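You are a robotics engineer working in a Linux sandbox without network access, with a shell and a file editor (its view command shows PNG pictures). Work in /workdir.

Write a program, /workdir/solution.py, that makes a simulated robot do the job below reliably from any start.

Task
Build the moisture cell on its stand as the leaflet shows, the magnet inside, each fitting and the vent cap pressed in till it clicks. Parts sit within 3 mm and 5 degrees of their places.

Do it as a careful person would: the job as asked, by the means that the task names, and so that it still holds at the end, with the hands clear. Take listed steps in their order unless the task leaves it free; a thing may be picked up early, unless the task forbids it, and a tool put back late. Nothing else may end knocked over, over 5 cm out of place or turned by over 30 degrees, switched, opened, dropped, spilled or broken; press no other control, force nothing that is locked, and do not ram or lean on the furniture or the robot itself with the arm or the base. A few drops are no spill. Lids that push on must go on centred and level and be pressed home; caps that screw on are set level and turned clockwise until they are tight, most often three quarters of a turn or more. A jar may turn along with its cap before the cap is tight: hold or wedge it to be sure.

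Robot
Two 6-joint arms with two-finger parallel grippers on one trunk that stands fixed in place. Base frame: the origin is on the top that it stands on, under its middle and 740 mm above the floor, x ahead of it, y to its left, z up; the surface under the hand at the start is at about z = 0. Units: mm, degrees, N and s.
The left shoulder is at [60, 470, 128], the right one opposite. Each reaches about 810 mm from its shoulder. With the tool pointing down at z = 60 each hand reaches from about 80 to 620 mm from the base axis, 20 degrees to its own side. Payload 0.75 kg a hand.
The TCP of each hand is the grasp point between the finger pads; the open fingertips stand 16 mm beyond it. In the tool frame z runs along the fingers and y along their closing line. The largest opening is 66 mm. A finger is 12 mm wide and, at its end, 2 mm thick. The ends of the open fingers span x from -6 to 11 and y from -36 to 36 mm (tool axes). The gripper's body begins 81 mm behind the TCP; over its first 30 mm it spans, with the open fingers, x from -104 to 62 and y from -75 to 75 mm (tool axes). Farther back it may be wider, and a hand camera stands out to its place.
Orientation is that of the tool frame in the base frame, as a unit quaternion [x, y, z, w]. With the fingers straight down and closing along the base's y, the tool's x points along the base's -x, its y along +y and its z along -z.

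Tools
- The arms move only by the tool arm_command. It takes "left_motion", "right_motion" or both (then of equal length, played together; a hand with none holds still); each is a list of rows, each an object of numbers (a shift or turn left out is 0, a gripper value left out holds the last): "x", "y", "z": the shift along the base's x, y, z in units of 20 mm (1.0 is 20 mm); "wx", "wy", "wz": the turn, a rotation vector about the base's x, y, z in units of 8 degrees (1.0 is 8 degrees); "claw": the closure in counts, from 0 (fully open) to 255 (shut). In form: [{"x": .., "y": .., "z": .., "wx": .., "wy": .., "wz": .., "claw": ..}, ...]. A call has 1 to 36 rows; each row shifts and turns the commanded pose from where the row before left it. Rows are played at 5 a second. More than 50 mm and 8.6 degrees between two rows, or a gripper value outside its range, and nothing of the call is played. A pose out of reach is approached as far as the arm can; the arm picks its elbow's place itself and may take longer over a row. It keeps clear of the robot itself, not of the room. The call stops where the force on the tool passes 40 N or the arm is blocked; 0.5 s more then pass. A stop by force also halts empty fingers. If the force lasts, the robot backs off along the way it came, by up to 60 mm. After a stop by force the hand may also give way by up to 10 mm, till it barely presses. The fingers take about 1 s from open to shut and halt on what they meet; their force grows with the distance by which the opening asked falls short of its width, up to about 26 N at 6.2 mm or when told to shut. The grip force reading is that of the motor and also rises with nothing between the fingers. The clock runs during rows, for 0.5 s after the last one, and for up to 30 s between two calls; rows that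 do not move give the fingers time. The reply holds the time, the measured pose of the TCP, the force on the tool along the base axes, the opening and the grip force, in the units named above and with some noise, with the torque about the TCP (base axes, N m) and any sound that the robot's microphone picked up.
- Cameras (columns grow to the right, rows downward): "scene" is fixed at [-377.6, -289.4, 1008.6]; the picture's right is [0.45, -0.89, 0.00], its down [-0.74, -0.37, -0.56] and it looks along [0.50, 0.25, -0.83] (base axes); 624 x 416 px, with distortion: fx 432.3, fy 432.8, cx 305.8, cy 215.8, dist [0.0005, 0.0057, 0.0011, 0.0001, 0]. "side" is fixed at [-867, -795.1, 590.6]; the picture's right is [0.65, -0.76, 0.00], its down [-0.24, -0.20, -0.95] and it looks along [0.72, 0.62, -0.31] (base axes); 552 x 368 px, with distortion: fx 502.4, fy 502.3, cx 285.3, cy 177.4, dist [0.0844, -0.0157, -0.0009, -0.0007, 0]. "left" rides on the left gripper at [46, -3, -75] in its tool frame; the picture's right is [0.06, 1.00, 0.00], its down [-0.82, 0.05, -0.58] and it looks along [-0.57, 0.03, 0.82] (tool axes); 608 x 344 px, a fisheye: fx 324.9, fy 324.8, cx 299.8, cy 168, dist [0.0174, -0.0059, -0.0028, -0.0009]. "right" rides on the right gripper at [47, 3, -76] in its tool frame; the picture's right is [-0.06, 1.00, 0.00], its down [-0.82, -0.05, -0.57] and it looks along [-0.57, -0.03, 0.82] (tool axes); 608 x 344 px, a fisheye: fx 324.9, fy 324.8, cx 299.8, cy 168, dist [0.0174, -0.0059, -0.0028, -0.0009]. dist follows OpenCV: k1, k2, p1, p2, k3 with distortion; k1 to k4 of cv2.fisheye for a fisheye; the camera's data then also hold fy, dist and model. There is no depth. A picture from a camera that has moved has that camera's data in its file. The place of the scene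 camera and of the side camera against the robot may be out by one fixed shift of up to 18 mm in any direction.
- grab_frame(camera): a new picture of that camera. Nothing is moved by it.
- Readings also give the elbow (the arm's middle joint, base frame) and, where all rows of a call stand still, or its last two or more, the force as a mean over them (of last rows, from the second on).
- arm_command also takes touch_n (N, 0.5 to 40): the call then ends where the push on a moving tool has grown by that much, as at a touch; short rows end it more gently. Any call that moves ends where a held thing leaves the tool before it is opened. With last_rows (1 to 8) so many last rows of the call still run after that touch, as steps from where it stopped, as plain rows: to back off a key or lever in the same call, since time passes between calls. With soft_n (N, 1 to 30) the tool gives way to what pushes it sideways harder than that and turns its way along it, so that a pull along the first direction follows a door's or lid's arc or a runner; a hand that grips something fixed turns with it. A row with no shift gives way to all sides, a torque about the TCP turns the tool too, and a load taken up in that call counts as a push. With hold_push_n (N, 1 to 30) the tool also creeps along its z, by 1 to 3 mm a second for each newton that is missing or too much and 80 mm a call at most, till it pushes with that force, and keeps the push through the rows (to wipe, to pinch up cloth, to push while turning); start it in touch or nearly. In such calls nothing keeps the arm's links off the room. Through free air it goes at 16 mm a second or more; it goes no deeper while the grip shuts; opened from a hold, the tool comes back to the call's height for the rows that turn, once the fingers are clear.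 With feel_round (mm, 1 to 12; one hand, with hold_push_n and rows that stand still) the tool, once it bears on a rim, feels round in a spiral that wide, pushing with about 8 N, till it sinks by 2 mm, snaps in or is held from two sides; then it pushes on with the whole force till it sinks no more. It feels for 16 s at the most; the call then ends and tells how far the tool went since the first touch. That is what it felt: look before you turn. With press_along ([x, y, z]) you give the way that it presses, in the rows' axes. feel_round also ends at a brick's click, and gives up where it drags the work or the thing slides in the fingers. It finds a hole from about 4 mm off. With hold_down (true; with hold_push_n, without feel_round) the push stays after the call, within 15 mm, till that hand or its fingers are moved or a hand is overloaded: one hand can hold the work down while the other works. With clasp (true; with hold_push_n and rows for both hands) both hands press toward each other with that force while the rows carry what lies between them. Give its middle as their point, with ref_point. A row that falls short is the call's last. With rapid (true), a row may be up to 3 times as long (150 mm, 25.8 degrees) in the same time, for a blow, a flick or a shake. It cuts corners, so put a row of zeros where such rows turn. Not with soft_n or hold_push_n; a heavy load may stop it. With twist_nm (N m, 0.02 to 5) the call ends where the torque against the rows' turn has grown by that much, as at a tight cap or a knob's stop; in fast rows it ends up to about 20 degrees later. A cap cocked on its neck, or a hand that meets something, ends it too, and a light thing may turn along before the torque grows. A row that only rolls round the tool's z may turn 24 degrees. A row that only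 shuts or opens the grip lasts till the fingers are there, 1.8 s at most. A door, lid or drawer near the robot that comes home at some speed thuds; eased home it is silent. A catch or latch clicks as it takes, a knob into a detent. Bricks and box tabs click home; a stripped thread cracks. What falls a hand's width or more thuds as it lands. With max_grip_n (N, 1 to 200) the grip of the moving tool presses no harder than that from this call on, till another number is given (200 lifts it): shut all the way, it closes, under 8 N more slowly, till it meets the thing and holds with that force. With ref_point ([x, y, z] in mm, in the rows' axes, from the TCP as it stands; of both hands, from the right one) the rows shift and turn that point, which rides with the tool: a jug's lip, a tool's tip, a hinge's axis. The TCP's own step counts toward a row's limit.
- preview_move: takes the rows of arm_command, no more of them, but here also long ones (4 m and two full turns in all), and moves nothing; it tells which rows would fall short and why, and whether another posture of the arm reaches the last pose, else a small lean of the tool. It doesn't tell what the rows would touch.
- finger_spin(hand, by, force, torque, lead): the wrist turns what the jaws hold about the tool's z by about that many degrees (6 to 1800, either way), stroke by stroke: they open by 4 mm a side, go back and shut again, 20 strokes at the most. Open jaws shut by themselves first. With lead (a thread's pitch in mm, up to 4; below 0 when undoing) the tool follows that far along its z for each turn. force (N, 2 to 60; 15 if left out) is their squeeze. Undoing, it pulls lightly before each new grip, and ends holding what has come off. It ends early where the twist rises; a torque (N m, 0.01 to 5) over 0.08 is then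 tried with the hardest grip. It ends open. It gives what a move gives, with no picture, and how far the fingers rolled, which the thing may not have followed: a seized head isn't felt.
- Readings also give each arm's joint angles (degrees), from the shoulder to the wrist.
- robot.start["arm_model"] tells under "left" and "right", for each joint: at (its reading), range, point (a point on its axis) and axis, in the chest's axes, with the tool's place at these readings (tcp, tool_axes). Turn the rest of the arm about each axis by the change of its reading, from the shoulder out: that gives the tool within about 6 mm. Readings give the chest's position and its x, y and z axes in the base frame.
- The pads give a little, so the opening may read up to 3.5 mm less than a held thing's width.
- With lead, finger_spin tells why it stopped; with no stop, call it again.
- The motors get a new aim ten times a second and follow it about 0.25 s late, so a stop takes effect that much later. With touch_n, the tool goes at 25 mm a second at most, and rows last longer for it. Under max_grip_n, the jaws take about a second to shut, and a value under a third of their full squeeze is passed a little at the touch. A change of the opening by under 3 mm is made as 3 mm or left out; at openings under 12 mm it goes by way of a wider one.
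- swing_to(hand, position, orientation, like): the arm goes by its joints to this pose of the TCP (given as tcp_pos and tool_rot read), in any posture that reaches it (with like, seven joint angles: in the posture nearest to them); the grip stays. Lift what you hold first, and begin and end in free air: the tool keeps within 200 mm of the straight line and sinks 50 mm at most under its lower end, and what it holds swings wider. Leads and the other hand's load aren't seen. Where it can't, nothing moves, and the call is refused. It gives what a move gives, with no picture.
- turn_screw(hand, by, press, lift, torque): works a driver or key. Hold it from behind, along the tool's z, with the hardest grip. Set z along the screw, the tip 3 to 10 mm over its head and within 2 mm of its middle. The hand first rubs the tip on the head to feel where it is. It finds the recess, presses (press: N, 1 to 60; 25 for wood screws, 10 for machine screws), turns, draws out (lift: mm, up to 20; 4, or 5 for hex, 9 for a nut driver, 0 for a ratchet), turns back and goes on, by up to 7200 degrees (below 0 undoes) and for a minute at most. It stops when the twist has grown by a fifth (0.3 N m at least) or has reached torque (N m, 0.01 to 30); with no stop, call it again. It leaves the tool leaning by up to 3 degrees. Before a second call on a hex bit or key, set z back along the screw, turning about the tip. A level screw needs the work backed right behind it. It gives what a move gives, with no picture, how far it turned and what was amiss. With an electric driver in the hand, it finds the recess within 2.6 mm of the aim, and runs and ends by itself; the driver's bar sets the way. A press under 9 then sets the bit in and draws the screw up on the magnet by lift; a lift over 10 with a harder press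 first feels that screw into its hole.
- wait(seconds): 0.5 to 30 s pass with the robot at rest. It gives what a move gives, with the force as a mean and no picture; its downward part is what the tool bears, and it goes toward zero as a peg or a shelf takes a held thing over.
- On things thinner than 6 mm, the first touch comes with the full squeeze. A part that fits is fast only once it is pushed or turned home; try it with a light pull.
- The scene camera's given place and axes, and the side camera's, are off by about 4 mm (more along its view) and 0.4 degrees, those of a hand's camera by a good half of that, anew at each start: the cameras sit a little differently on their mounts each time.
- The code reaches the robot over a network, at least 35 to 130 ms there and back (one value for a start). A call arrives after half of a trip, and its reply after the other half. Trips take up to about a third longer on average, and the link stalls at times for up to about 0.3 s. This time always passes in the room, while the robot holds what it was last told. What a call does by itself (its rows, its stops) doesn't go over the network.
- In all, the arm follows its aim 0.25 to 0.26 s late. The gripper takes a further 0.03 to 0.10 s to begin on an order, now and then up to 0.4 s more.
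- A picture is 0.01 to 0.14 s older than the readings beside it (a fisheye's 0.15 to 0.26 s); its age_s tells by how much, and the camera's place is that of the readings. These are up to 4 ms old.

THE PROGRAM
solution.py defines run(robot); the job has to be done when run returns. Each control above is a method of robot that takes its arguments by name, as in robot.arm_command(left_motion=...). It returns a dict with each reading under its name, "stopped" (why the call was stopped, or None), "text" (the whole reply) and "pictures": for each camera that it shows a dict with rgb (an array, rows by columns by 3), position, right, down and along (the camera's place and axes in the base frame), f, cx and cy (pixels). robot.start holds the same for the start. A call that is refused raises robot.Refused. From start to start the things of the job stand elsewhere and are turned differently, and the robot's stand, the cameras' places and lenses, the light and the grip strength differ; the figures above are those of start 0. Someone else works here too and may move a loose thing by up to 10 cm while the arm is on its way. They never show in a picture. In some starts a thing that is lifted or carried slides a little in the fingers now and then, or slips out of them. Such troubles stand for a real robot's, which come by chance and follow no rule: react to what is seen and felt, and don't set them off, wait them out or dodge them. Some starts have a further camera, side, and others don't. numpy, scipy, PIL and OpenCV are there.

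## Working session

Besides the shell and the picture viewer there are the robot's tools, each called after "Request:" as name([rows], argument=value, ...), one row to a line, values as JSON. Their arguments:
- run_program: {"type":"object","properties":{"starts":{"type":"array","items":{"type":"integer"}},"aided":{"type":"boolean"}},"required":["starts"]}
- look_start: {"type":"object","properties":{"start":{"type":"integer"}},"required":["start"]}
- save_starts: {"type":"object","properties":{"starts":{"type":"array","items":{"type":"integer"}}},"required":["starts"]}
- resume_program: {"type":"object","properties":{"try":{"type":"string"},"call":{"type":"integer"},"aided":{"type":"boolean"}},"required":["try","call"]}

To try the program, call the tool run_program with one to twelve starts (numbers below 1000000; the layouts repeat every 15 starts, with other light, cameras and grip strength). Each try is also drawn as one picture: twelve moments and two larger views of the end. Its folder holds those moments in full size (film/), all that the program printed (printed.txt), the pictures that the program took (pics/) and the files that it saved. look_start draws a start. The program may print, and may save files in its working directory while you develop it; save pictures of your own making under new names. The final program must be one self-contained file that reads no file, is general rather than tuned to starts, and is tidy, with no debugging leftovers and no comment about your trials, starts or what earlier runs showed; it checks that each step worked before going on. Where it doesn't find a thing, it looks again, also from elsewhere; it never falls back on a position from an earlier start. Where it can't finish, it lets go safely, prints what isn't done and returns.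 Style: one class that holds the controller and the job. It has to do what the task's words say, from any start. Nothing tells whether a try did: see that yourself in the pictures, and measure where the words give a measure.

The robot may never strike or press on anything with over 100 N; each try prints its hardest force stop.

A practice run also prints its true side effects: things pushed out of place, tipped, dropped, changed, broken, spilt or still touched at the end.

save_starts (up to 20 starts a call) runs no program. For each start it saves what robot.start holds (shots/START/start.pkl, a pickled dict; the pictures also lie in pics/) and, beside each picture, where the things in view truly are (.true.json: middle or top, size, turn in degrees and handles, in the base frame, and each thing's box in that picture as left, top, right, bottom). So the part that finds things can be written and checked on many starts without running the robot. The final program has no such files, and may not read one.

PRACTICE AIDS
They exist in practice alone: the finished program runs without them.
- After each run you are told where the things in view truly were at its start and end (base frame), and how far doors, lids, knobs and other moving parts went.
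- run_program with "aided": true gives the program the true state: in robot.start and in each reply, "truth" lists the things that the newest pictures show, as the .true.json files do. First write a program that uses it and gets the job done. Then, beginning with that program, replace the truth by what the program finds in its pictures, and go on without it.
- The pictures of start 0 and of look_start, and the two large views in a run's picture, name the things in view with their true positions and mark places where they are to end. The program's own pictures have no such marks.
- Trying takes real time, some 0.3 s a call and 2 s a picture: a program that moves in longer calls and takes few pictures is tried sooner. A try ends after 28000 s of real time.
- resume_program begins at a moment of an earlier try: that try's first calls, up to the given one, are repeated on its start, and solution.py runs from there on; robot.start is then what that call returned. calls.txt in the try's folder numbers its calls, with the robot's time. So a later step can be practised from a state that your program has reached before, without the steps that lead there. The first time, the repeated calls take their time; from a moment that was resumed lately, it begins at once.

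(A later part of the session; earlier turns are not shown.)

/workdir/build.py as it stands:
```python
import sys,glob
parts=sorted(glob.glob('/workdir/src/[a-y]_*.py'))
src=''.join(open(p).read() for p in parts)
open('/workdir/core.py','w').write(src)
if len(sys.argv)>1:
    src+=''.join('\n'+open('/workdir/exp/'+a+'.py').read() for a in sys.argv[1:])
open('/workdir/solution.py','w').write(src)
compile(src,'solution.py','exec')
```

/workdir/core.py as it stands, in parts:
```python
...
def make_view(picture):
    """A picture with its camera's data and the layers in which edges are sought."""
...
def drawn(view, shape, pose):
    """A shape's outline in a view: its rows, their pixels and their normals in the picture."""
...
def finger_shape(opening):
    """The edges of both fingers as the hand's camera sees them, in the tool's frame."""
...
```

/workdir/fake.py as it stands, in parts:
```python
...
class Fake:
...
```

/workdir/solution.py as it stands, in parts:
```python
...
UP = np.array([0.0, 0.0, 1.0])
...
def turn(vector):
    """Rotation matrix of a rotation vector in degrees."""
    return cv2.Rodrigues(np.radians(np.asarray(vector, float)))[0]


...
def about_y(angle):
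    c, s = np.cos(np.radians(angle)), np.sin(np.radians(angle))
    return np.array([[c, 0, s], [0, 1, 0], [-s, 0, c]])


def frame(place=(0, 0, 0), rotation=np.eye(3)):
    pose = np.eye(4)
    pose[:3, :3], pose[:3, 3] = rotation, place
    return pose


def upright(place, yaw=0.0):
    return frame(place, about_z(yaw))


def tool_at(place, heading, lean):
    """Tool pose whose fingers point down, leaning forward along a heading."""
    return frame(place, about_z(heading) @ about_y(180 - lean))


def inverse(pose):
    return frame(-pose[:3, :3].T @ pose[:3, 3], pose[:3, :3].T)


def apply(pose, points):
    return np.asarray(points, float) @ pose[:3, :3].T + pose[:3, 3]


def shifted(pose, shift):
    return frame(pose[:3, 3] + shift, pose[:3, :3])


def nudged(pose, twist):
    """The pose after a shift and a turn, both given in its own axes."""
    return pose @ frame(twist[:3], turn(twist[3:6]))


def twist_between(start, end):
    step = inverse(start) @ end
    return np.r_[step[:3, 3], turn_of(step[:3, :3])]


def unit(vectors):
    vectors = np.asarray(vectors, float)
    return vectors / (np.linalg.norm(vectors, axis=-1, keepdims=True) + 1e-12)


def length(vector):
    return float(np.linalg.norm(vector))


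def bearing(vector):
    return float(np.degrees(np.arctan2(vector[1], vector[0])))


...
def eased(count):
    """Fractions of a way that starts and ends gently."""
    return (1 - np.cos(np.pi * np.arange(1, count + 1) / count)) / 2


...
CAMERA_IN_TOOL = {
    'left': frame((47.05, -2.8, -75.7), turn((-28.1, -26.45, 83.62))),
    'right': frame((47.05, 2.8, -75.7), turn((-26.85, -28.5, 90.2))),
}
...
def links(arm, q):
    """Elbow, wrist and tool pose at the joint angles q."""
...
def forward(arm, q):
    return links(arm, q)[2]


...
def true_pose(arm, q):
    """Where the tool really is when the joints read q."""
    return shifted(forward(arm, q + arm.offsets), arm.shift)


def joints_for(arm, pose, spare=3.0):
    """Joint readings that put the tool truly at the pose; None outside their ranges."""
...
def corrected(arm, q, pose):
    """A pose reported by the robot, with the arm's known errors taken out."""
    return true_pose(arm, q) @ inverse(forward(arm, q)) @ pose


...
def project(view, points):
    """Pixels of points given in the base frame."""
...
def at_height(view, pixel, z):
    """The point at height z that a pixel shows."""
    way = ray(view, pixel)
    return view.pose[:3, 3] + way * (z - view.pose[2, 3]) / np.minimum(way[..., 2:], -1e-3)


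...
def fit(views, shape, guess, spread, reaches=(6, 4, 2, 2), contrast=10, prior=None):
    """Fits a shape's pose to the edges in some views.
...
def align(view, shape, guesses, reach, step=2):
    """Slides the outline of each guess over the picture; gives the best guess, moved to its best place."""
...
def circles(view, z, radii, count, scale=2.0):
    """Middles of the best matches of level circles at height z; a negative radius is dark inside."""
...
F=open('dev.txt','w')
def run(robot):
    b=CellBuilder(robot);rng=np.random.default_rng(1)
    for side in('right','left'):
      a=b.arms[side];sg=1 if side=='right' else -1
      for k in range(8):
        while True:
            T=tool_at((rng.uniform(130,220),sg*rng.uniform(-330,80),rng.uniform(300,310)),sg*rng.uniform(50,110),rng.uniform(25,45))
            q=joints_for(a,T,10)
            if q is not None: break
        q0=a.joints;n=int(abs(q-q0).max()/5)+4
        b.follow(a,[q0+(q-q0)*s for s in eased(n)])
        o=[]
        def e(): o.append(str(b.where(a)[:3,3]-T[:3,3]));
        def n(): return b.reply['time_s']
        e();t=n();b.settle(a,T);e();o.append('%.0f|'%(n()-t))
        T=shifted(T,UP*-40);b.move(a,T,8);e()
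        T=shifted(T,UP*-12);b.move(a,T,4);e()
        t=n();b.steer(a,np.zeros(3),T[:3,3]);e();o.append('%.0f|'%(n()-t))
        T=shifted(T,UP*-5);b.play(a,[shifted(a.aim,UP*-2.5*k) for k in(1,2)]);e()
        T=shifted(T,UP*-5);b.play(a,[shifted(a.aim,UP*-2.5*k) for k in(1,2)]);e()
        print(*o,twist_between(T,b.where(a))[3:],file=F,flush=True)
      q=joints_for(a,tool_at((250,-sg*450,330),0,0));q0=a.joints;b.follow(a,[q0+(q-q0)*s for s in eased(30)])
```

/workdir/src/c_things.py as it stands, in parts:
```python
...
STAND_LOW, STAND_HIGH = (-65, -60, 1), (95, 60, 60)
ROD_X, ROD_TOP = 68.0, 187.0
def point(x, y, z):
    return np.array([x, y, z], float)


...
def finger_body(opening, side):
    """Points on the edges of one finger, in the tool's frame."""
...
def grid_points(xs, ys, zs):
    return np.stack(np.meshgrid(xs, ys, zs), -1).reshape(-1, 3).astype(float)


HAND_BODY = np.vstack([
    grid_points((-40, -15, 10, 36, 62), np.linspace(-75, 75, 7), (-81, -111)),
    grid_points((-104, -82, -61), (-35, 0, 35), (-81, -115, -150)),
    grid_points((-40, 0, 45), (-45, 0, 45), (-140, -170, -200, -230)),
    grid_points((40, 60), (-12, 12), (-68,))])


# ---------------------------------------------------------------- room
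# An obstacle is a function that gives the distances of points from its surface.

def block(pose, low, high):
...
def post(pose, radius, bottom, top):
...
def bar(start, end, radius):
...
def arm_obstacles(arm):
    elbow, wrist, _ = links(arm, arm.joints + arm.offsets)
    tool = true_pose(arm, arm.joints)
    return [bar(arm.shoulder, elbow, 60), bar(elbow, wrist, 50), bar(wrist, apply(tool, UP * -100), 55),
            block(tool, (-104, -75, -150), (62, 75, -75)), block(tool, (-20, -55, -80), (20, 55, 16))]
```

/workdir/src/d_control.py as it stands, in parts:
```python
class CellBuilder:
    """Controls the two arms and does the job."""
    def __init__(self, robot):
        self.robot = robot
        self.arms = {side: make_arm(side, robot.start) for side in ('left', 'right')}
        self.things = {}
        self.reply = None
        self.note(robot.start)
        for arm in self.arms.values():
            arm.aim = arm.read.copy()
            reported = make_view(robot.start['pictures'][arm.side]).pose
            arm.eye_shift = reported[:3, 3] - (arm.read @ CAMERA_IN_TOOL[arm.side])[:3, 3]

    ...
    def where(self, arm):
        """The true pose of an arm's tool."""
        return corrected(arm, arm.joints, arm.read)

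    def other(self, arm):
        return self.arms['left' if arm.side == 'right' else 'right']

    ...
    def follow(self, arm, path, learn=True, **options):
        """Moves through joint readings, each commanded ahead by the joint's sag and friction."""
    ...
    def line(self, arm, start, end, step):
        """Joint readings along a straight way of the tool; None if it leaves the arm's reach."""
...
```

```bash
cd /workdir; cat runs/010_start2/dev.txt
```

```text
[-0.8  0.5 -6.8] [-0.7 -0.5  1.0] 5| [ 0.3 -0.9  1.4] [ 1.4 -0.6 -0.1] [ 0.0  0.1  0.2] 3| [ 0.6 -0.4 -0.4] [ 0.9  0.0  1.8] [ 0.2 -0.3 -0.0]
[-1.3  0.3  1.7] [-0.1  0.0  1.8] 5| [ 1.6 -0.5  1.9] [-1.1 -1.0  2.7] [ 0.3  0.1  2.7] 2| [ 0.2  0.0  2.7] [ 0.1 -0.3  1.7] [ 0.4 -0.2 -0.6]
[ 2.1  1.4 -0.6] [-0.3  0.2 -0.5] 1| [-1.7 -0.3  0.2] [ 0.6 -1.4  1.3] [ 0.1 -0.4  0.7] 3| [-0.2 -0.2  2.1] [-0.8 -0.3  4.6] [-0.3 -1.4  0.2]
[ 2.5  0.4 -0.6] [ 0.1 -0.2 -0.1] 1| [-0.2  0.0  0.5] [-0.1 -0.6  0.2] [-0.2 -0.1  0.1] 2| [-0.1 -0.1  1.0] [ 0.3  0.5  0.5] [ 0.1 -0.5  0.1]
[-1.5 -0.3 -3.8] [ 0.2 -0.5  0.5] 1| [-1.2  0.0  1.0] [ 1.7 -0.1 -1.7] [ 0.4  0.3 -2.2] 3| [ 1.1  0.1 -0.9] [ 1.5  0.2 -1.2] [-0.3 -0.1  0.5]
[-3.8  2.4 -0.8] [-0.6 -0.2  0.1] 2| [-1.0  1.0  0.1] [ 0.3 -0.4  0.9] [ 0.3 -0.4  0.9] 0| [ 0.1 -0.3  1.2] [ 0.4  0.3  0.9] [ 0.2 -0.1  0.1]
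[ 1.5 -2.6  2.1] [-0.1  0.4  0.8] 1| [-0.5 -0.7 -0.6] [-1.1 -1.0 -0.0] [-0.0 -0.4  0.2] 2| [ 1.1 -0.0  3.0] [ 1.2 -0.0  1.9] [ 0.4 -0.2  0.1]
[-0.3  2.3 -1.2] [-0.3  0.3  0.8] 3| [-0.8  0.1  0.0] [-1.9 -0.0 -0.5] [-1.6 -0.4 -1.0] 5| [-1.0  0.1  0.5] [-0.7  0.5  1.4] [ 0.0 -0.1 -0.4]
[ 0.2  0.2 -5.4] [-1.0 -0.2  0.2] 1| [ 1.5  0.5  0.5] [-1.6  0.4  1.8] [-0.1 -0.3  2.8] 1| [-0.4 -0.3  4.2] [-0.4  0.1  3.3] [-0.4 -0.6  0.1]
[ 2.8  0.1 -0.8] [ 0.7  1.1 -0.3] 2| [-2.1 -0.2 -0.4] [ 0.1 -0.3 -0.7] [ 0.1 -0.3 -0.7] 0| [ 1.4  0.7 -1.3] [ 1.3  0.5 -1.0] [-0.4 -0.1 -0.1]
[ 1.0 -0.2 -2.0] [-0.4 -1.0  0.7] 2| [-1.4  0.8  0.8] [ 0.0 -0.1  0.4] [ 0.0 -0.1  0.4] 0| [ 0.0  0.2 -1.3] [ 0.2  0.1 -1.9] [-0.2  0.4 -0.2]
[ 0.3  0.7 -3.0] [ 0.3  0.2  0.1] 1| [ 0.3 -0.2  1.2] [ 0.2  0.2  1.1] [ 0.2  0.2  1.1] 0| [-0.0 -0.2  1.3] [-0.0 -0.2  2.6] [-0.2 -0.2  0.2]
[ 1.1  3.1  2.7] [ 0.4  0.7  0.6] 1| [-1.7 -0.2  0.0] [ 0.5  1.5  0.4] [ 0.1 -0.3  1.2] 3| [ 0.7 -0.3  1.7] [ 1.7 -1.1  2.5] [-0.3 -0.6 -0.3]
[-1.6 -2.0 -1.0] [-0.2  0.1  1.2] 2| [ 0.7  0.1 -0.4] [-0.1  0.1  1.0] [-0.1  0.1  1.0] 0| [-0.8  0.6  0.6] [-0.5  0.5  0.6] [ 0.1 -0.1  0.1]
[-4.0 -2.4 -0.3] [ 0.2  0.5 -0.6] 3| [ 0.9  1.0  3.5] [-0.8  0.3 -0.1] [-0.0 -0.5 -0.5] 3| [-0.0 -0.6  0.3] [ 0.1  0.2 -0.2] [-0.3 -0.4  0.8]
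[ 0.4 -0.4 -2.6] [ 1.2  0.1 -0.3] 1| [-2.0 -0.1  2.4] [ 0.9  0.3  0.1] [-0.6  0.7 -3.8] 5| [-0.4  0.3 -0.5] [-0.4  0.5  0.0] [ 0.5 -0.0 -0.0]
```

```bash
cd /workdir; python3 - <<'E'
p='src/c_things.py';s=open(p).read()
a=s.index("HAND_BODY =");b=s.index("# ---------------------------------------------------------------- room")
s=s[:a]+'''HAND_BODY = np.vstack([
    grid_points(np.linspace(-40, 62, 7), np.linspace(-75, 75, 10), (-81,)),
    grid_points((-40, 10, 62), np.linspace(-75, 75, 10), (-96, -111)),
    grid_points((-104, -88, -72, -56), (-35, -17, 0, 17, 35), (-81, -115, -150)),
    grid_points((-40, 0, 45), (-45, -15, 15, 45), (-135, -160, -185, -210, -235)),
    grid_points((40, 60), (-12, 12), (-68,))])


'''+s[b:]
s+='''def fixed_obstacles(arms):
    """The bench, the robot's mast and the feet of its arms."""
    found = [lambda points: points[:, 2], post(frame(), 55, 0, 110), bar((0, 0, 60), (-110, 0, 600), 28),
             block(frame(), (-200, -80, 560), (30, 80, 800))]
    for arm in arms:
        foot = upright(arm.shoulder * [1, 1, 0])
        found += [post(foot, 115, 0, 25), post(foot, 80, 0, 90), post(foot, 65, 0, 200)]
    return found


def stand_obstacles(pose):
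    rod = nudged(pose, (ROD_X, 0, 0, 0, 0, 0))
    return [block(pose, STAND_LOW, STAND_HIGH), post(pose, 38, 60, 74),
            post(rod, 5, 60, ROD_TOP), post(rod, 10, 136, 146)]


'''
open(p,'w').write(s)
p='src/d_control.py';s=open(p).read()
s=s.replace("        self.things = {}\n","""        self.things = {}
        self.obstacles = {
            'fixed': fixed_obstacles(self.arms.values()),
            'unseen': [block(frame(), (-100, -430, 0), (400, 430, 200))],
            'leaflet': [block(frame(), (350, -100, 0), (700, 650, 270))]}
""")
open(p,'w').write(s)
E
cat > src/e_route.py <<'E'
    # ------------------------------------------------------------ keeping clear

    def clearance(self, arm, path, opening=None, load=None, ignore=()):
        """For each set of joint readings, how far the hand and its load stay from all obstacles."""
        opening = arm.opening if opening is None else opening
        hand = np.vstack([HAND_BODY, finger_body(opening, -1), finger_body(opening, 1)]
                         + ([] if load is None else [load]))
        points, own = [], []
        for q in path:
            elbow, wrist, tool = links(arm, q + arm.offsets)
            placed = apply(tool, hand)
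            points.append(np.vstack([placed, np.linspace(elbow, wrist, 6) - UP * 45]) + arm.shift)
            own.append(bar(arm.shoulder, elbow, 50)(placed).min())
        obstacles = [o for name, group in self.obstacles.items() if name not in ignore for o in group]
        flat = np.vstack(points)
        nearest = np.min([o(flat) for o in obstacles + arm_obstacles(self.other(arm))], 0)
        return np.minimum(nearest.reshape(len(path), -1).min(1), own)

    def swing(self, arm, start, end, step):
        """Joint readings from one posture evenly to another."""
        span = sum(length(a[:3, 3] - b[:3, 3]) for a, b in (
            (forward(arm, start), forward(arm, (start + end) / 2)),
            (forward(arm, (start + end) / 2), forward(arm, end))))
        count = int(1.57 * max(span / step, abs(end - start).max() / 7)) + 2
        return [start + (end - start) * share for share in eased(count)]

    def routes(self, arm, goal, step):
        """Ways to a posture, the low and short ones first."""
        start, end = self.where(arm), true_pose(arm, goal)
        yield self.swing(arm, arm.joints, goal, step)
        for height in range(100, 420, 30):
            if height > min(start[2, 3], end[2, 3]) + 10:
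                tops = [shifted(p, UP * max(height - p[2, 3], 0)) for p in (start, end)]
                rise, fall = self.line(arm, start, tops[0], step), self.line(arm, tops[1], end, step)
                if rise and fall:
                    yield rise + self.swing(arm, rise[-1], fall[0], step) + fall
        dice = np.random.default_rng(0)
        for size in np.linspace(0.2, 1, 120):
            rise = self.line(arm, start, shifted(start, UP * dice.uniform(0, 150)), step) or [arm.joints]
            fall = self.line(arm, shifted(end, UP * dice.uniform(0, 150)), end, step) or [goal]
            via = (rise[-1] + fall[0]) / 2 + size * dice.normal(size=6) * (25, 20, 20, 25, 20, 40)
            via = np.clip(via, np.maximum(arm.low + 5, (-170, -90, 30, -120, 15, -170)), arm.high - 5)
            yield rise + self.swing(arm, rise[-1], via, step) + self.swing(arm, via, fall[0], step) + fall

    def travel(self, arm, pose, margin=15.0):
        """Takes the hand to a pose by a way that keeps clear of everything; tells whether it got there."""
        goal = joints_for(arm, pose)
        if goal is None:
            return False
        load = None if arm.load is None else apply(arm.grasp, PARTS[arm.load].hull)
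        ends = self.clearance(arm, [arm.joints, goal], load=load)
        for path in self.routes(arm, goal, 40 if load is None else 25):
            places = np.array([forward(arm, q)[:3, 3] for q in [arm.joints] + path])
            gone = np.cumsum(np.linalg.norm(np.diff(places, axis=0), axis=1))
            needed = np.minimum(margin, np.minimum(ends[0] + 0.15 * gone, ends[1] + 0.15 * (gone[-1] - gone)))
            if np.all(self.clearance(arm, path, load=load) > needed - 2):
                return self.follow(arm, path, rest=2)
        return False

    def park(self, arm):
        """Takes a hand out of the other's way."""
        return self.travel(arm, tool_at(arm.shoulder + (190, 0, 200), 0, 0))

    def viewpoint(self, arm, target, distance, heading, lean, off_axis=28.0):
        """The tool pose whose camera sees the target this far away and this far off the fingers' line."""
        pose = tool_at(target, heading, lean)
        in_tool = CAMERA_IN_TOOL[arm.side][:3, 3] + distance * about_y(-off_axis)[:, 2]
        return shifted(pose, -pose[:3, :3] @ in_tool)

    def go_and_look(self, arm, poses, margin=20.0):
        """Looks from the first of the poses that is free; None if none is."""
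        for pose in poses:
            q = joints_for(arm, pose, 6)
            if q is not None and self.clearance(arm, [q])[0] > margin and self.travel(arm, pose):
                return self.look(arm)
        return None

    # ------------------------------------------------------------ calibration

    def sight_stand(self, view, guess, reach):
        """The stand's pose as this view shows it, or None."""
        eye = view.pose[:3, 3]
        guesses = [frame(eye + (guess[:3, 3] - eye) * scale, turn(unit(guess[:3, 3] - eye) * roll) @ guess[:3, :3])
                   for scale in (0.96, 1, 1.04) for roll in (-4, -2, 0, 2, 4)]
        found = fit([view], stand_shape, align(view, stand_shape, guesses, reach),
                    (40, 40, 40, 12, 12, 12), (8, 5, 3, 2, 2))
        return found.pose if found.match > 0.55 and found.sight > 0.6 else None

    def find_stand(self, arm):
        """Looks over the bench till it sees the stand; gives its rough pose."""
        for y in (0, 120, -120, 240, -240):
            target = point(150, y, 60)
            heading = bearing(target - arm.shoulder)
            view = self.go_and_look(arm, (self.viewpoint(arm, target, d, heading, 10) for d in (380, 430)))
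            for middle in circles(view, 72, (-38, 31), 4) if view else ():
                guess = align(view, stand_shape, [upright(middle * [1, 1, 0], yaw) for yaw in range(0, 360, 6)], 12)
                pose = self.sight_stand(view, guess, 8)
                if pose is not None:
                    ring = at_height(view, project(view, apply(pose, UP * 60)), 60)
                    return upright(ring * [1, 1, 0], bearing(pose[:3, 0]))
        return None

    def calibrate(self, arm):
        """Looks at the stand from several postures, to learn the errors of the arm and of its camera."""
        target = apply(self.things['stand'], (15, 0, 60))
        views = []
        for swing, lean, off_axis in ((0, 0, 32), (-35, -12, 36), (-65, 5, 28), (-35, 25, 20), (0, 35, 18),
                                      (35, 25, 20), (65, 5, 28), (35, -12, 36), (0, 15, 20)):
            heading = bearing(target - arm.shoulder) + swing
            view = self.go_and_look(arm, (self.viewpoint(arm, target, d, heading, lean + more, off_axis)
                                          for more in (0, 10, 20) for d in range(240, 440, 20)))
            if view is not None:
                views.append(view)
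                self.learn_from(arm, view, 50 if len(arm.sightings) < 3 else 16)
        self.dev_cal(arm, views)
        return len(arm.sightings) >= 4

    def learn_from(self, arm, view, reach):
        """Adds a view of the stand to an arm's sightings and fits all errors anew."""
        seen = self.sight_stand(view, self.things['stand'], reach)
        if seen is None:
            return
        arm.sightings.append((view.joints, view.reported, inverse(view.pose) @ nudged(seen, (15, 0, 50, 0, 0, 0))))
        arms = list(self.arms.values())
        spread = np.tile(np.r_[1.5, 1, 1, 3, 3, 3, 3, 3, 3, 2, 2, 3, 0.3, 0.3, 0.3], 2)

        def misses(x):
            self.things['stand'] = upright((x[0], x[1], 0), x[2])
            middle = nudged(self.things['stand'], (15, 0, 50, 0, 0, 0))
            found = [x[3:] / spread]
            for a, errors in zip(arms, x[3:].reshape(2, 15)):
                a.offsets, a.shift, a.mount = errors[:6], errors[6:9], errors[9:]
                found += [twist_between(middle, nudged(corrected(a, q, reported), a.mount) @ relative)
                          / np.repeat((0.35, 0.2), 3) for q, reported, relative in a.sightings]
            return np.concatenate(found)

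        stand = self.things['stand']
        start = np.r_[stand[:2, 3], bearing(stand[:3, 0]), np.ravel([np.r_[a.offsets, a.shift, a.mount] for a in arms])]
        self.dev_res = misses(least_squares(misses, start, loss='soft_l1', f_scale=2, max_nfev=8, x_scale='jac',
                                            ).x)

E
cat > exp/dev.py <<'E'
import pickle,time
np.set_printoptions(precision=1,suppress=True,linewidth=200,floatmode='fixed',sign=' ')
DEVF=open('dev.txt','w');VIEWS=[];T0=time.time()
def say(*a): print(*[round(float(x),2) if isinstance(x,(float,np.floating)) else x for x in a],file=DEVF,flush=True)
_look=CellBuilder.look
def look(self,arm,*a,**k):
    v=_look(self,arm,*a,**k)
    d={k:x for k,x in vars(v).items() if k not in('layers','rgb')};d['rgb']=v.rgb.astype(np.uint8);d['side']=arm.side;d['tool']=self.where(arm);d['opening']=arm.opening
    d['tag']=getattr(self,'tag','');d['things']=dict(self.things);d['load']=arm.load;d['grasp']=arm.grasp
    v.n=len(VIEWS);VIEWS.append(v.n);pickle.dump(d,open('views.pkl','ab'));return v
CellBuilder.look=look
def dev_cal(self,arm,views):
    r=self.dev_res[30:].reshape(-1,6)*np.repeat((.35,.2),3)
    say('cal',arm.side,len(views),len(arm.sightings),'q',arm.offsets,'sh',arm.shift,'mt',arm.mount,'rms',(10*np.sqrt((r**2).mean(0))),'stand',self.things['stand'][:2,3],bearing(self.things['stand'][:3,0]),'real',time.time()-T0)
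CellBuilder.dev_cal=dev_cal
def save_state(b):
    pickle.dump(dict(arms=b.arms,things=b.things),open('state.pkl','wb'))
E
cat > exp/e3.py <<'E'
def run(robot):
    b=CellBuilder(robot);L,R=b.arms['left'],b.arms['right']
    b.tag='cal'
    b.things['stand']=b.find_stand(L);say('stand',b.things['stand'][:3,3],bearing(b.things['stand'][:3,0]))
    for a,sg in((L,1),(R,-1)):
        b.tag='cal';b.calibrate(a)
        b.tag='survey'
        for x,y in((100,150),(260,200),(230,400),(40,300)) if sg>0 else ((60,-130),(280,-80),(280,-300),(60,-290)):
            t=point(x,y,0);h=bearing(t-a.shoulder)
            v=b.go_and_look(a,(b.viewpoint(a,t,d,h+s,-8,22) for s in(0,30,-30,60,-60) for d in(360,400)))
            if v is None: say('no view',t)
        say('park',b.park(a))
    save_state(b)
E
python3 build.py dev e3; sed -i 's/^def run(robot):/def run(robot):/' solution.py; time python3 - <<'E'
import os;os.chdir('/tmp')
import sys;sys.path.insert(0,'/workdir')
from fake import *
import runpy
g=runpy.run_path('/workdir/solution.py');f=Fake(5);b=g['CellBuilder'](f);b.things['stand']=upright((150,100,0));b.dev_res=np.zeros(36)
for a in b.arms.values():
    print(b.find_stand(a) is None, b.calibrate(a),b.park(a))
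print(f.n,open('/tmp/dev.txt').read())
E
```

```text
True False True
True False True
24 cal left 9 0 q [ 0.0  0.0  0.0  0.0  0.0  0.0] sh [ 0.0  0.0  0.0] mt [ 0.0  0.0  0.0  0.0  0.0  0.0] rms [ 0.0  0.0  0.0  0.0  0.0  0.0] stand [ 150.0  100.0] 0.0 real 7.1
cal right 5 0 q [ 0.0  0.0  0.0  0.0  0.0  0.0] sh [ 0.0  0.0  0.0] mt [ 0.0  0.0  0.0  0.0  0.0  0.0] rms [ 0.0  0.0  0.0  0.0  0.0  0.0] stand [ 150.0  100.0] 0.0 real 10.28

real	0m10.898s
user	0m10.541s
sys	0m0.238s
```

```bash
cd /workdir; python3 - <<'E'
p='src/e_route.py';s=open(p).read()
s=s.replace("""            heading = bearing(target - arm.shoulder) + swing
            view = self.go_and_look(arm, (self.viewpoint(arm, target, d, heading, lean + more, off_axis)
                                          for more in (0, 10, 20) for d in range(240, 440, 20)))
""","""            heading = bearing(target - arm.shoulder)
            view = self.go_and_look(arm, (
                self.viewpoint(arm, target, d, heading + share * swing, lean + more, off_axis)
                for share in (1, 0.7, 0.4) for more in (0, 10, 20) for d in range(240, 440, 20)))
""")
open(p,'w').write(s)
E
python3 build.py dev e3
```

```text
(no output)
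```

Request:
run_program(starts=[5,4])

```text
start 5: the program ran to its end; ended at 109 s after 56 calls; force stops 0; side effects: none; picture: runs/011_start5/film.png
truly, at the start (base frame, mm): titration vessel middle [21.0, 297.0, 43.0], turned -169.0 degrees; cell lid middle [258.0, 297.0, 14.0], turned -42.0 degrees; stirring magnet middle [163.0, -325.0, 4.0], turned 131.0 degrees; septum stopper middle [249.0, -94.0, 96.0], turned 61.0 degrees; dosing tip middle [194.0, -193.0, 78.0], turned 61.0 degrees; drain tip middle [231.0, -126.0, 72.0], turned 61.0 degrees; platinum electrode middle [268.0, -61.0, 85.0], turned 61.0 degrees; drying tube middle [213.0, -160.0, 128.0], turned 61.0 degrees; vent cap middle [37.0, -228.0, 12.0], turned 179.0 degrees; leaflet middle [500.0, 303.0, 133.0], turned -92.0 degrees; bottle cap middle [734.0, 512.0, 197.0], turned -71.0 degrees; bottle cap middle [725.0, 607.0, 227.0], turned -93.0 degrees; reagent bottle middle [734.0, 512.0, 139.0], turned -71.0 degrees; reagent bottle middle [725.0, 607.0, 154.0], turned -93.0 degrees; fitting holder middle [231.0, -126.0, 46.0], turned -119.0 degrees
truly, at the end (base frame, mm): titration vessel middle [21.0, 297.0, 43.0], turned -169.0 degrees; cell lid middle [258.0, 297.0, 14.0], turned -42.0 degrees; stirring magnet middle [163.0, -325.0, 4.0], turned 131.0 degrees; septum stopper middle [249.0, -94.0, 96.0], turned 61.0 degrees; dosing tip middle [194.0, -193.0, 78.0], turned 61.0 degrees; drain tip middle [231.0, -126.0, 72.0], turned 61.0 degrees; platinum electrode middle [268.0, -61.0, 85.0], turned 61.0 degrees; drying tube middle [213.0, -160.0, 128.0], turned 61.0 degrees; vent cap middle [37.0, -228.0, 12.0], turned 179.0 degrees; leaflet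 middle [500.0, 303.0, 133.0], turned -92.0 degrees; fitting holder middle [231.0, -126.0, 46.0], turned -119.0 degrees

start 4: the program ran to its end; ended at 115 s after 56 calls; force stops 0; side effects: none; picture: runs/011_start4/film.png
truly, at the start (base frame, mm): titration vessel middle [182.0, 51.0, 43.0], turned -141.0 degrees; cell lid middle [56.0, 131.0, 14.0], turned -3.0 degrees; stirring magnet middle [127.0, -215.0, 4.0], turned -37.0 degrees; septum stopper middle [271.0, -306.0, 96.0], turned 69.0 degrees; dosing tip middle [231.0, -412.0, 78.0], turned 69.0 degrees; drain tip middle [258.0, -341.0, 72.0], turned 69.0 degrees; platinum electrode middle [284.0, -271.0, 85.0], turned 69.0 degrees; drying tube middle [244.0, -376.0, 128.0], turned 69.0 degrees; vent cap middle [61.0, -158.0, 12.0], turned -132.0 degrees; fitting holder middle [258.0, -341.0, 46.0], turned -111.0 degrees; bath thermometer middle [240.0, 805.0, 101.0], turned 90.0 degrees; leaflet middle [410.0, 145.0, 133.0], turned -87.0 degrees; bottle cap middle [725.0, 407.0, 227.0], turned -93.0 degrees; small parts holder middle [-1.0, -196.0, 11.0], turned -116.0 degrees
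truly, at the end (base frame, mm): titration vessel middle [182.0, 51.0, 43.0], turned -141.0 degrees; cell lid middle [56.0, 131.0, 14.0], turned -3.0 degrees; stirring magnet middle [127.0, -215.0, 4.0], turned -37.0 degrees; septum stopper middle [271.0, -306.0, 96.0], turned 69.0 degrees; dosing tip middle [231.0, -412.0, 78.0], turned 69.0 degrees; drain tip middle [258.0, -341.0, 72.0], turned 69.0 degrees; platinum electrode middle [284.0, -271.0, 85.0], turned 69.0 degrees; drying tube middle [244.0, -376.0, 128.0], turned 69.0 degrees; vent cap middle [61.0, -158.0, 12.0], turned -132.0 degrees; fitting holder middle [258.0, -341.0, 46.0], turned -111.0 degrees; bath thermometer middle [240.0, 805.0, 101.0], turned 90.0 degrees; leaflet middle [410.0, 145.0, 133.0], turned -87.0 degrees
```

```bash
cd /workdir; cat runs/011_start*/dev.txt
```

```text
stand [163.1 -70.6   0.0] 1.67
cal left 9 9 q [ 0.0  0.2  0.4  0.0 -3.0  1.6] sh [-0.0  0.0 -0.9] mt [-0.0 -0.1 -3.2 -0.4  0.0  0.0] rms [  5.6  10.7   8.5   1.5   2.5   1.5] stand [ 163.5 -102.3] 0.12 real 36.74
park True
cal right 9 9 q [-0.2  0.4 -0.8  0.3 -0.3  0.5] sh [ 0.1 -2.3 -2.9] mt [-2.3  2.2 -7.5  0.2 -0.2 -0.1] rms [ 4.3  7.9  6.7  1.5  2.0  1.2] stand [ 160.2 -100.5] -0.22 real 83.04
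park True
stand [ 156.1  107.4    0.0] -0.21
cal left 9 9 q [ 0.0 -0.1 -0.6 -0.5 -0.0 -0.2] sh [-0.0 -0.0 -4.2] mt [ 1.8  1.4 -0.1 -0.5 -0.0 -0.1] rms [ 2.4  3.3  6.4  2.5  2.7  1.3] stand [ 157.2   98.3] -0.05 real 33.67
park True
cal right 9 9 q [ 1.5  0.4 -0.6 -3.9 -1.1 -1.7] sh [-0.4 -0.2 -2.0] mt [-2.5  1.7 -7.1  0.1  0.4  0.3] rms [ 2.0  3.0  5.6  2.2  2.7  1.3] stand [ 158.9   98.8] 0.13 real 78.41
park True
```

```bash
cd /workdir; cat > off.py <<'E'
from core import *
import pickle,glob,json
from PIL import Image,ImageDraw
np.set_printoptions(precision=1,suppress=True,linewidth=200,floatmode='fixed',sign=' ')
def rundir(r): return sorted(glob.glob(f'/workdir/runs/{r}*'))[0]
def load(r):
    V=[];f=open(rundir(r)+'/views.pkl','rb')
    while True:
        try: d=pickle.load(f)
        except EOFError: break
        v=SimpleNamespace(**d);v.rgb=v.rgb.astype(np.float32);v.n=len(V);relayer(v);V.append(v)
    return V
def relayer(v):
    v.layers=make_view(dict(right=(1,0,0),down=(0,1,0),along=(0,0,1),position=(0,0,0),f=1,cx=0,cy=0,rgb=v.rgb)).layers
def state(r): return pickle.load(open(rundir(r)+'/state.pkl','rb'))
def tile(v,marks=(),s=1.0,at=None,size=None,mask=False,text=''):
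    im=v.rgb.copy()
    if mask: im[v.free==0]*=(1,.6,.6)
    im=cv2.resize(im.clip(0,255).astype(np.uint8),None,fx=s,fy=s,interpolation=cv2.INTER_CUBIC)
    for shape,pose in marks:
        for q in (drawn(v,shape,pose)[1] if callable(shape) else project(v,apply(pose,shape))): cv2.circle(im,tuple(np.rint((q+.5)*s-.5).astype(int).tolist()),1 if s>=2 else 0,(255,0,255),-1)
    if at is not None: im=cv2.getRectSubPix(im,(int(size*s),)*2,tuple(map(float,project(v,at)*s)))
    if v.fisheye: im=im[::-1,::-1]
    im=Image.fromarray(np.ascontiguousarray(im));ImageDraw.Draw(im).text((2,2),f'{v.n} {v.tag} {text}',fill=(255,128,0));return im
def mont(T,c=3,out='/workdir/v/m.png'):
    w=max(i.width for i in T);h=max(i.height for i in T);c=min(c,len(T))
    M=Image.new('RGB',(w*c,h*((len(T)+c-1)//c)))
    for k,i in enumerate(T): M.paste(i,(k%c*w,k//c*h))
    M.save(out)
def truth(s):
    seen={}
    for f in sorted(glob.glob(f'/workdir/shots/{s%15}/pics/*.true.json')):
        for t in json.load(open(f))['things']: seen[t['name']]=t
    return seen
if __name__=='__main__':
    import sys,argparse
    p=argparse.ArgumentParser();p.add_argument('run');p.add_argument('idx',nargs='*',type=int);p.add_argument('-c',type=int,default=3);p.add_argument('-s',type=float,default=.85);p.add_argument('-t');p.add_argument('-m',action='store_true')
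    a=p.parse_args();V=load(a.run)
    V=[V[i] for i in a.idx] if a.idx else [v for v in V if not a.t or any(t in v.tag for t in a.t.split(','))]
    mont([tile(v,s=a.s,mask=a.m) for v in V],a.c)
E
cat > m_f2.py <<'E'
from off import *
import sys,copy
T=[]
for r in sys.argv[1:]:
  V=load(r);S=state(r)
  for side in('left','right'):
    W=[v for v in V if v.side==side and v.tag=='cal'];v=copy.copy(W[0]);v.rgb=np.mean([w.rgb for w in W],0);relayer(v)
    mt=S['arms'][side].mount
    v.pose=nudged(CAMERA_IN_TOOL[side],mt);v.free=np.ones_like(v.free);sh=finger_shape(v.opening)
    g=align(v,sh,[frame(v.pose[:3,2]*d) for d in(-6,-3,0,3,6)],16,1)
    f=fit([v],sh,frame(g[:3,3]),(5,5,5,0,0,0),(5,3,2,2),1.5,prior=frame())
    print(r,side,'mount',mt,'finger offset (tool)',f.pose[:3,3],'in cam',f.pose[:3,3]@v.pose[:3,:3],round(f.match,2),'eye_shift',S['arms'][side].eye_shift)
    T.append(tile(v,[(sh,f.pose)],1.2))
mont(T,2)
E
python3 m_f2.py 011_start4 011_start5
```

```text
011_start4 left mount [ 0.0 -0.2 -3.2 -0.4  0.0  0.0] finger offset (tool) [ 1.7  1.0 -3.9] in cam [ 1.1  0.9 -4.1] 0.91 eye_shift [-0.3  0.1  0.7]
011_start4 right mount [-2.3  2.2 -7.5  0.2 -0.2 -0.1] finger offset (tool) [ 1.7 -0.3 -2.6] in cam [-0.4  0.1 -3.1] 0.87 eye_shift [-1.2 -0.0 -0.2]
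011_start5 left mount [ 1.8  1.4 -0.1 -0.5 -0.0 -0.1] finger offset (tool) [ 1.8  1.6 -2.8] in cam [ 1.8  0.2 -3.3] 0.65 eye_shift [-0.1  0.4  0.9]
011_start5 right mount [-2.5  1.7 -7.1  0.1  0.4  0.3] finger offset (tool) [ 1.4 -1.7 -2.9] in cam [-1.8  0.6 -3.1] 0.87 eye_shift [-0.5  1.3 -0.3]
```

View /workdir/v/m.png

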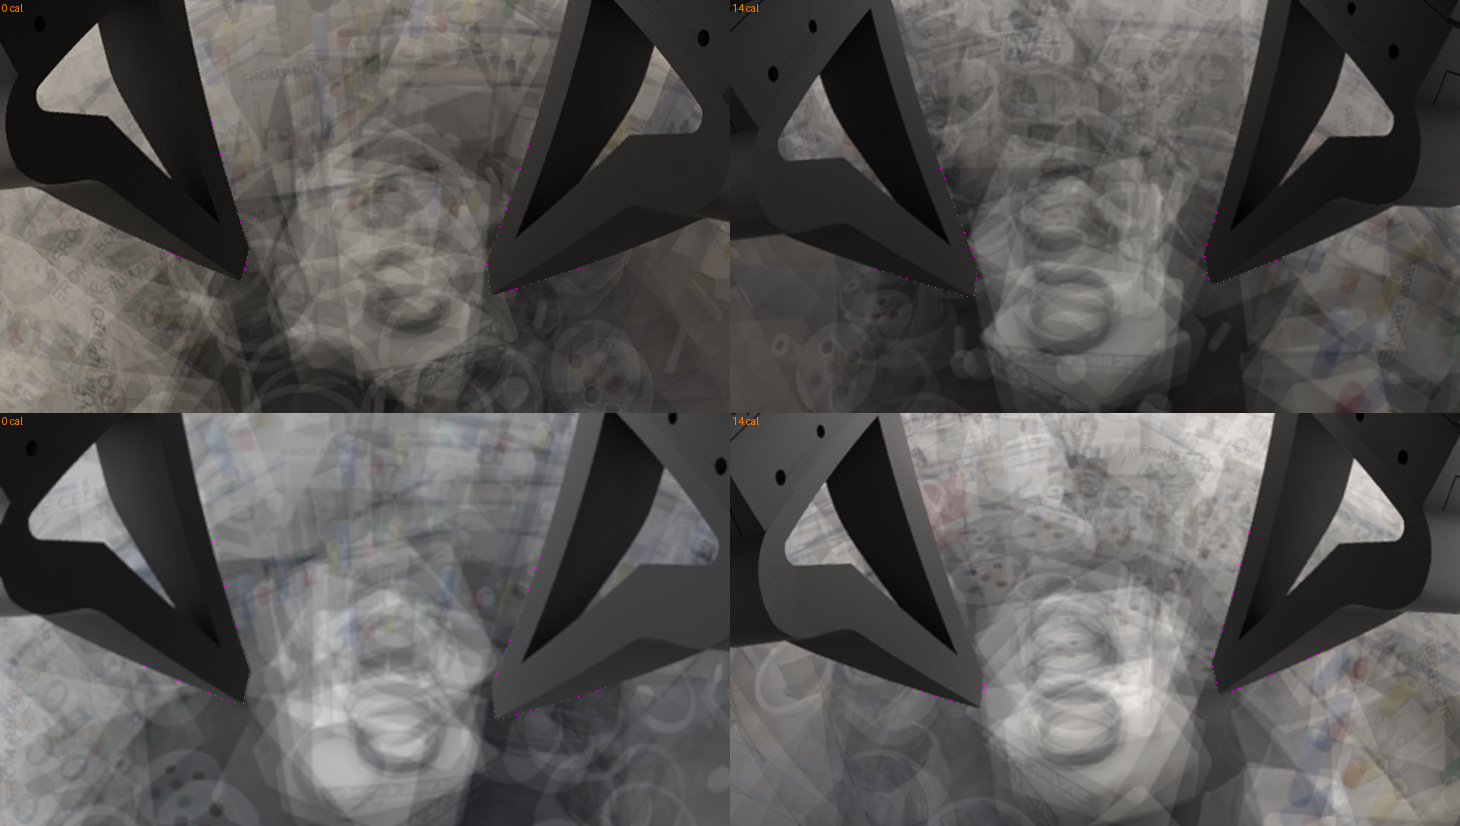

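```bash
cd /workdir; python3 - <<'E'
from off import *
T=[]
for r in('011_start4','011_start5'):
    T+=[tile(v,s=.66,mask=True) for v in load(r) if v.tag=='survey']
mont(T,4)
E
```

```text
(no output)
```

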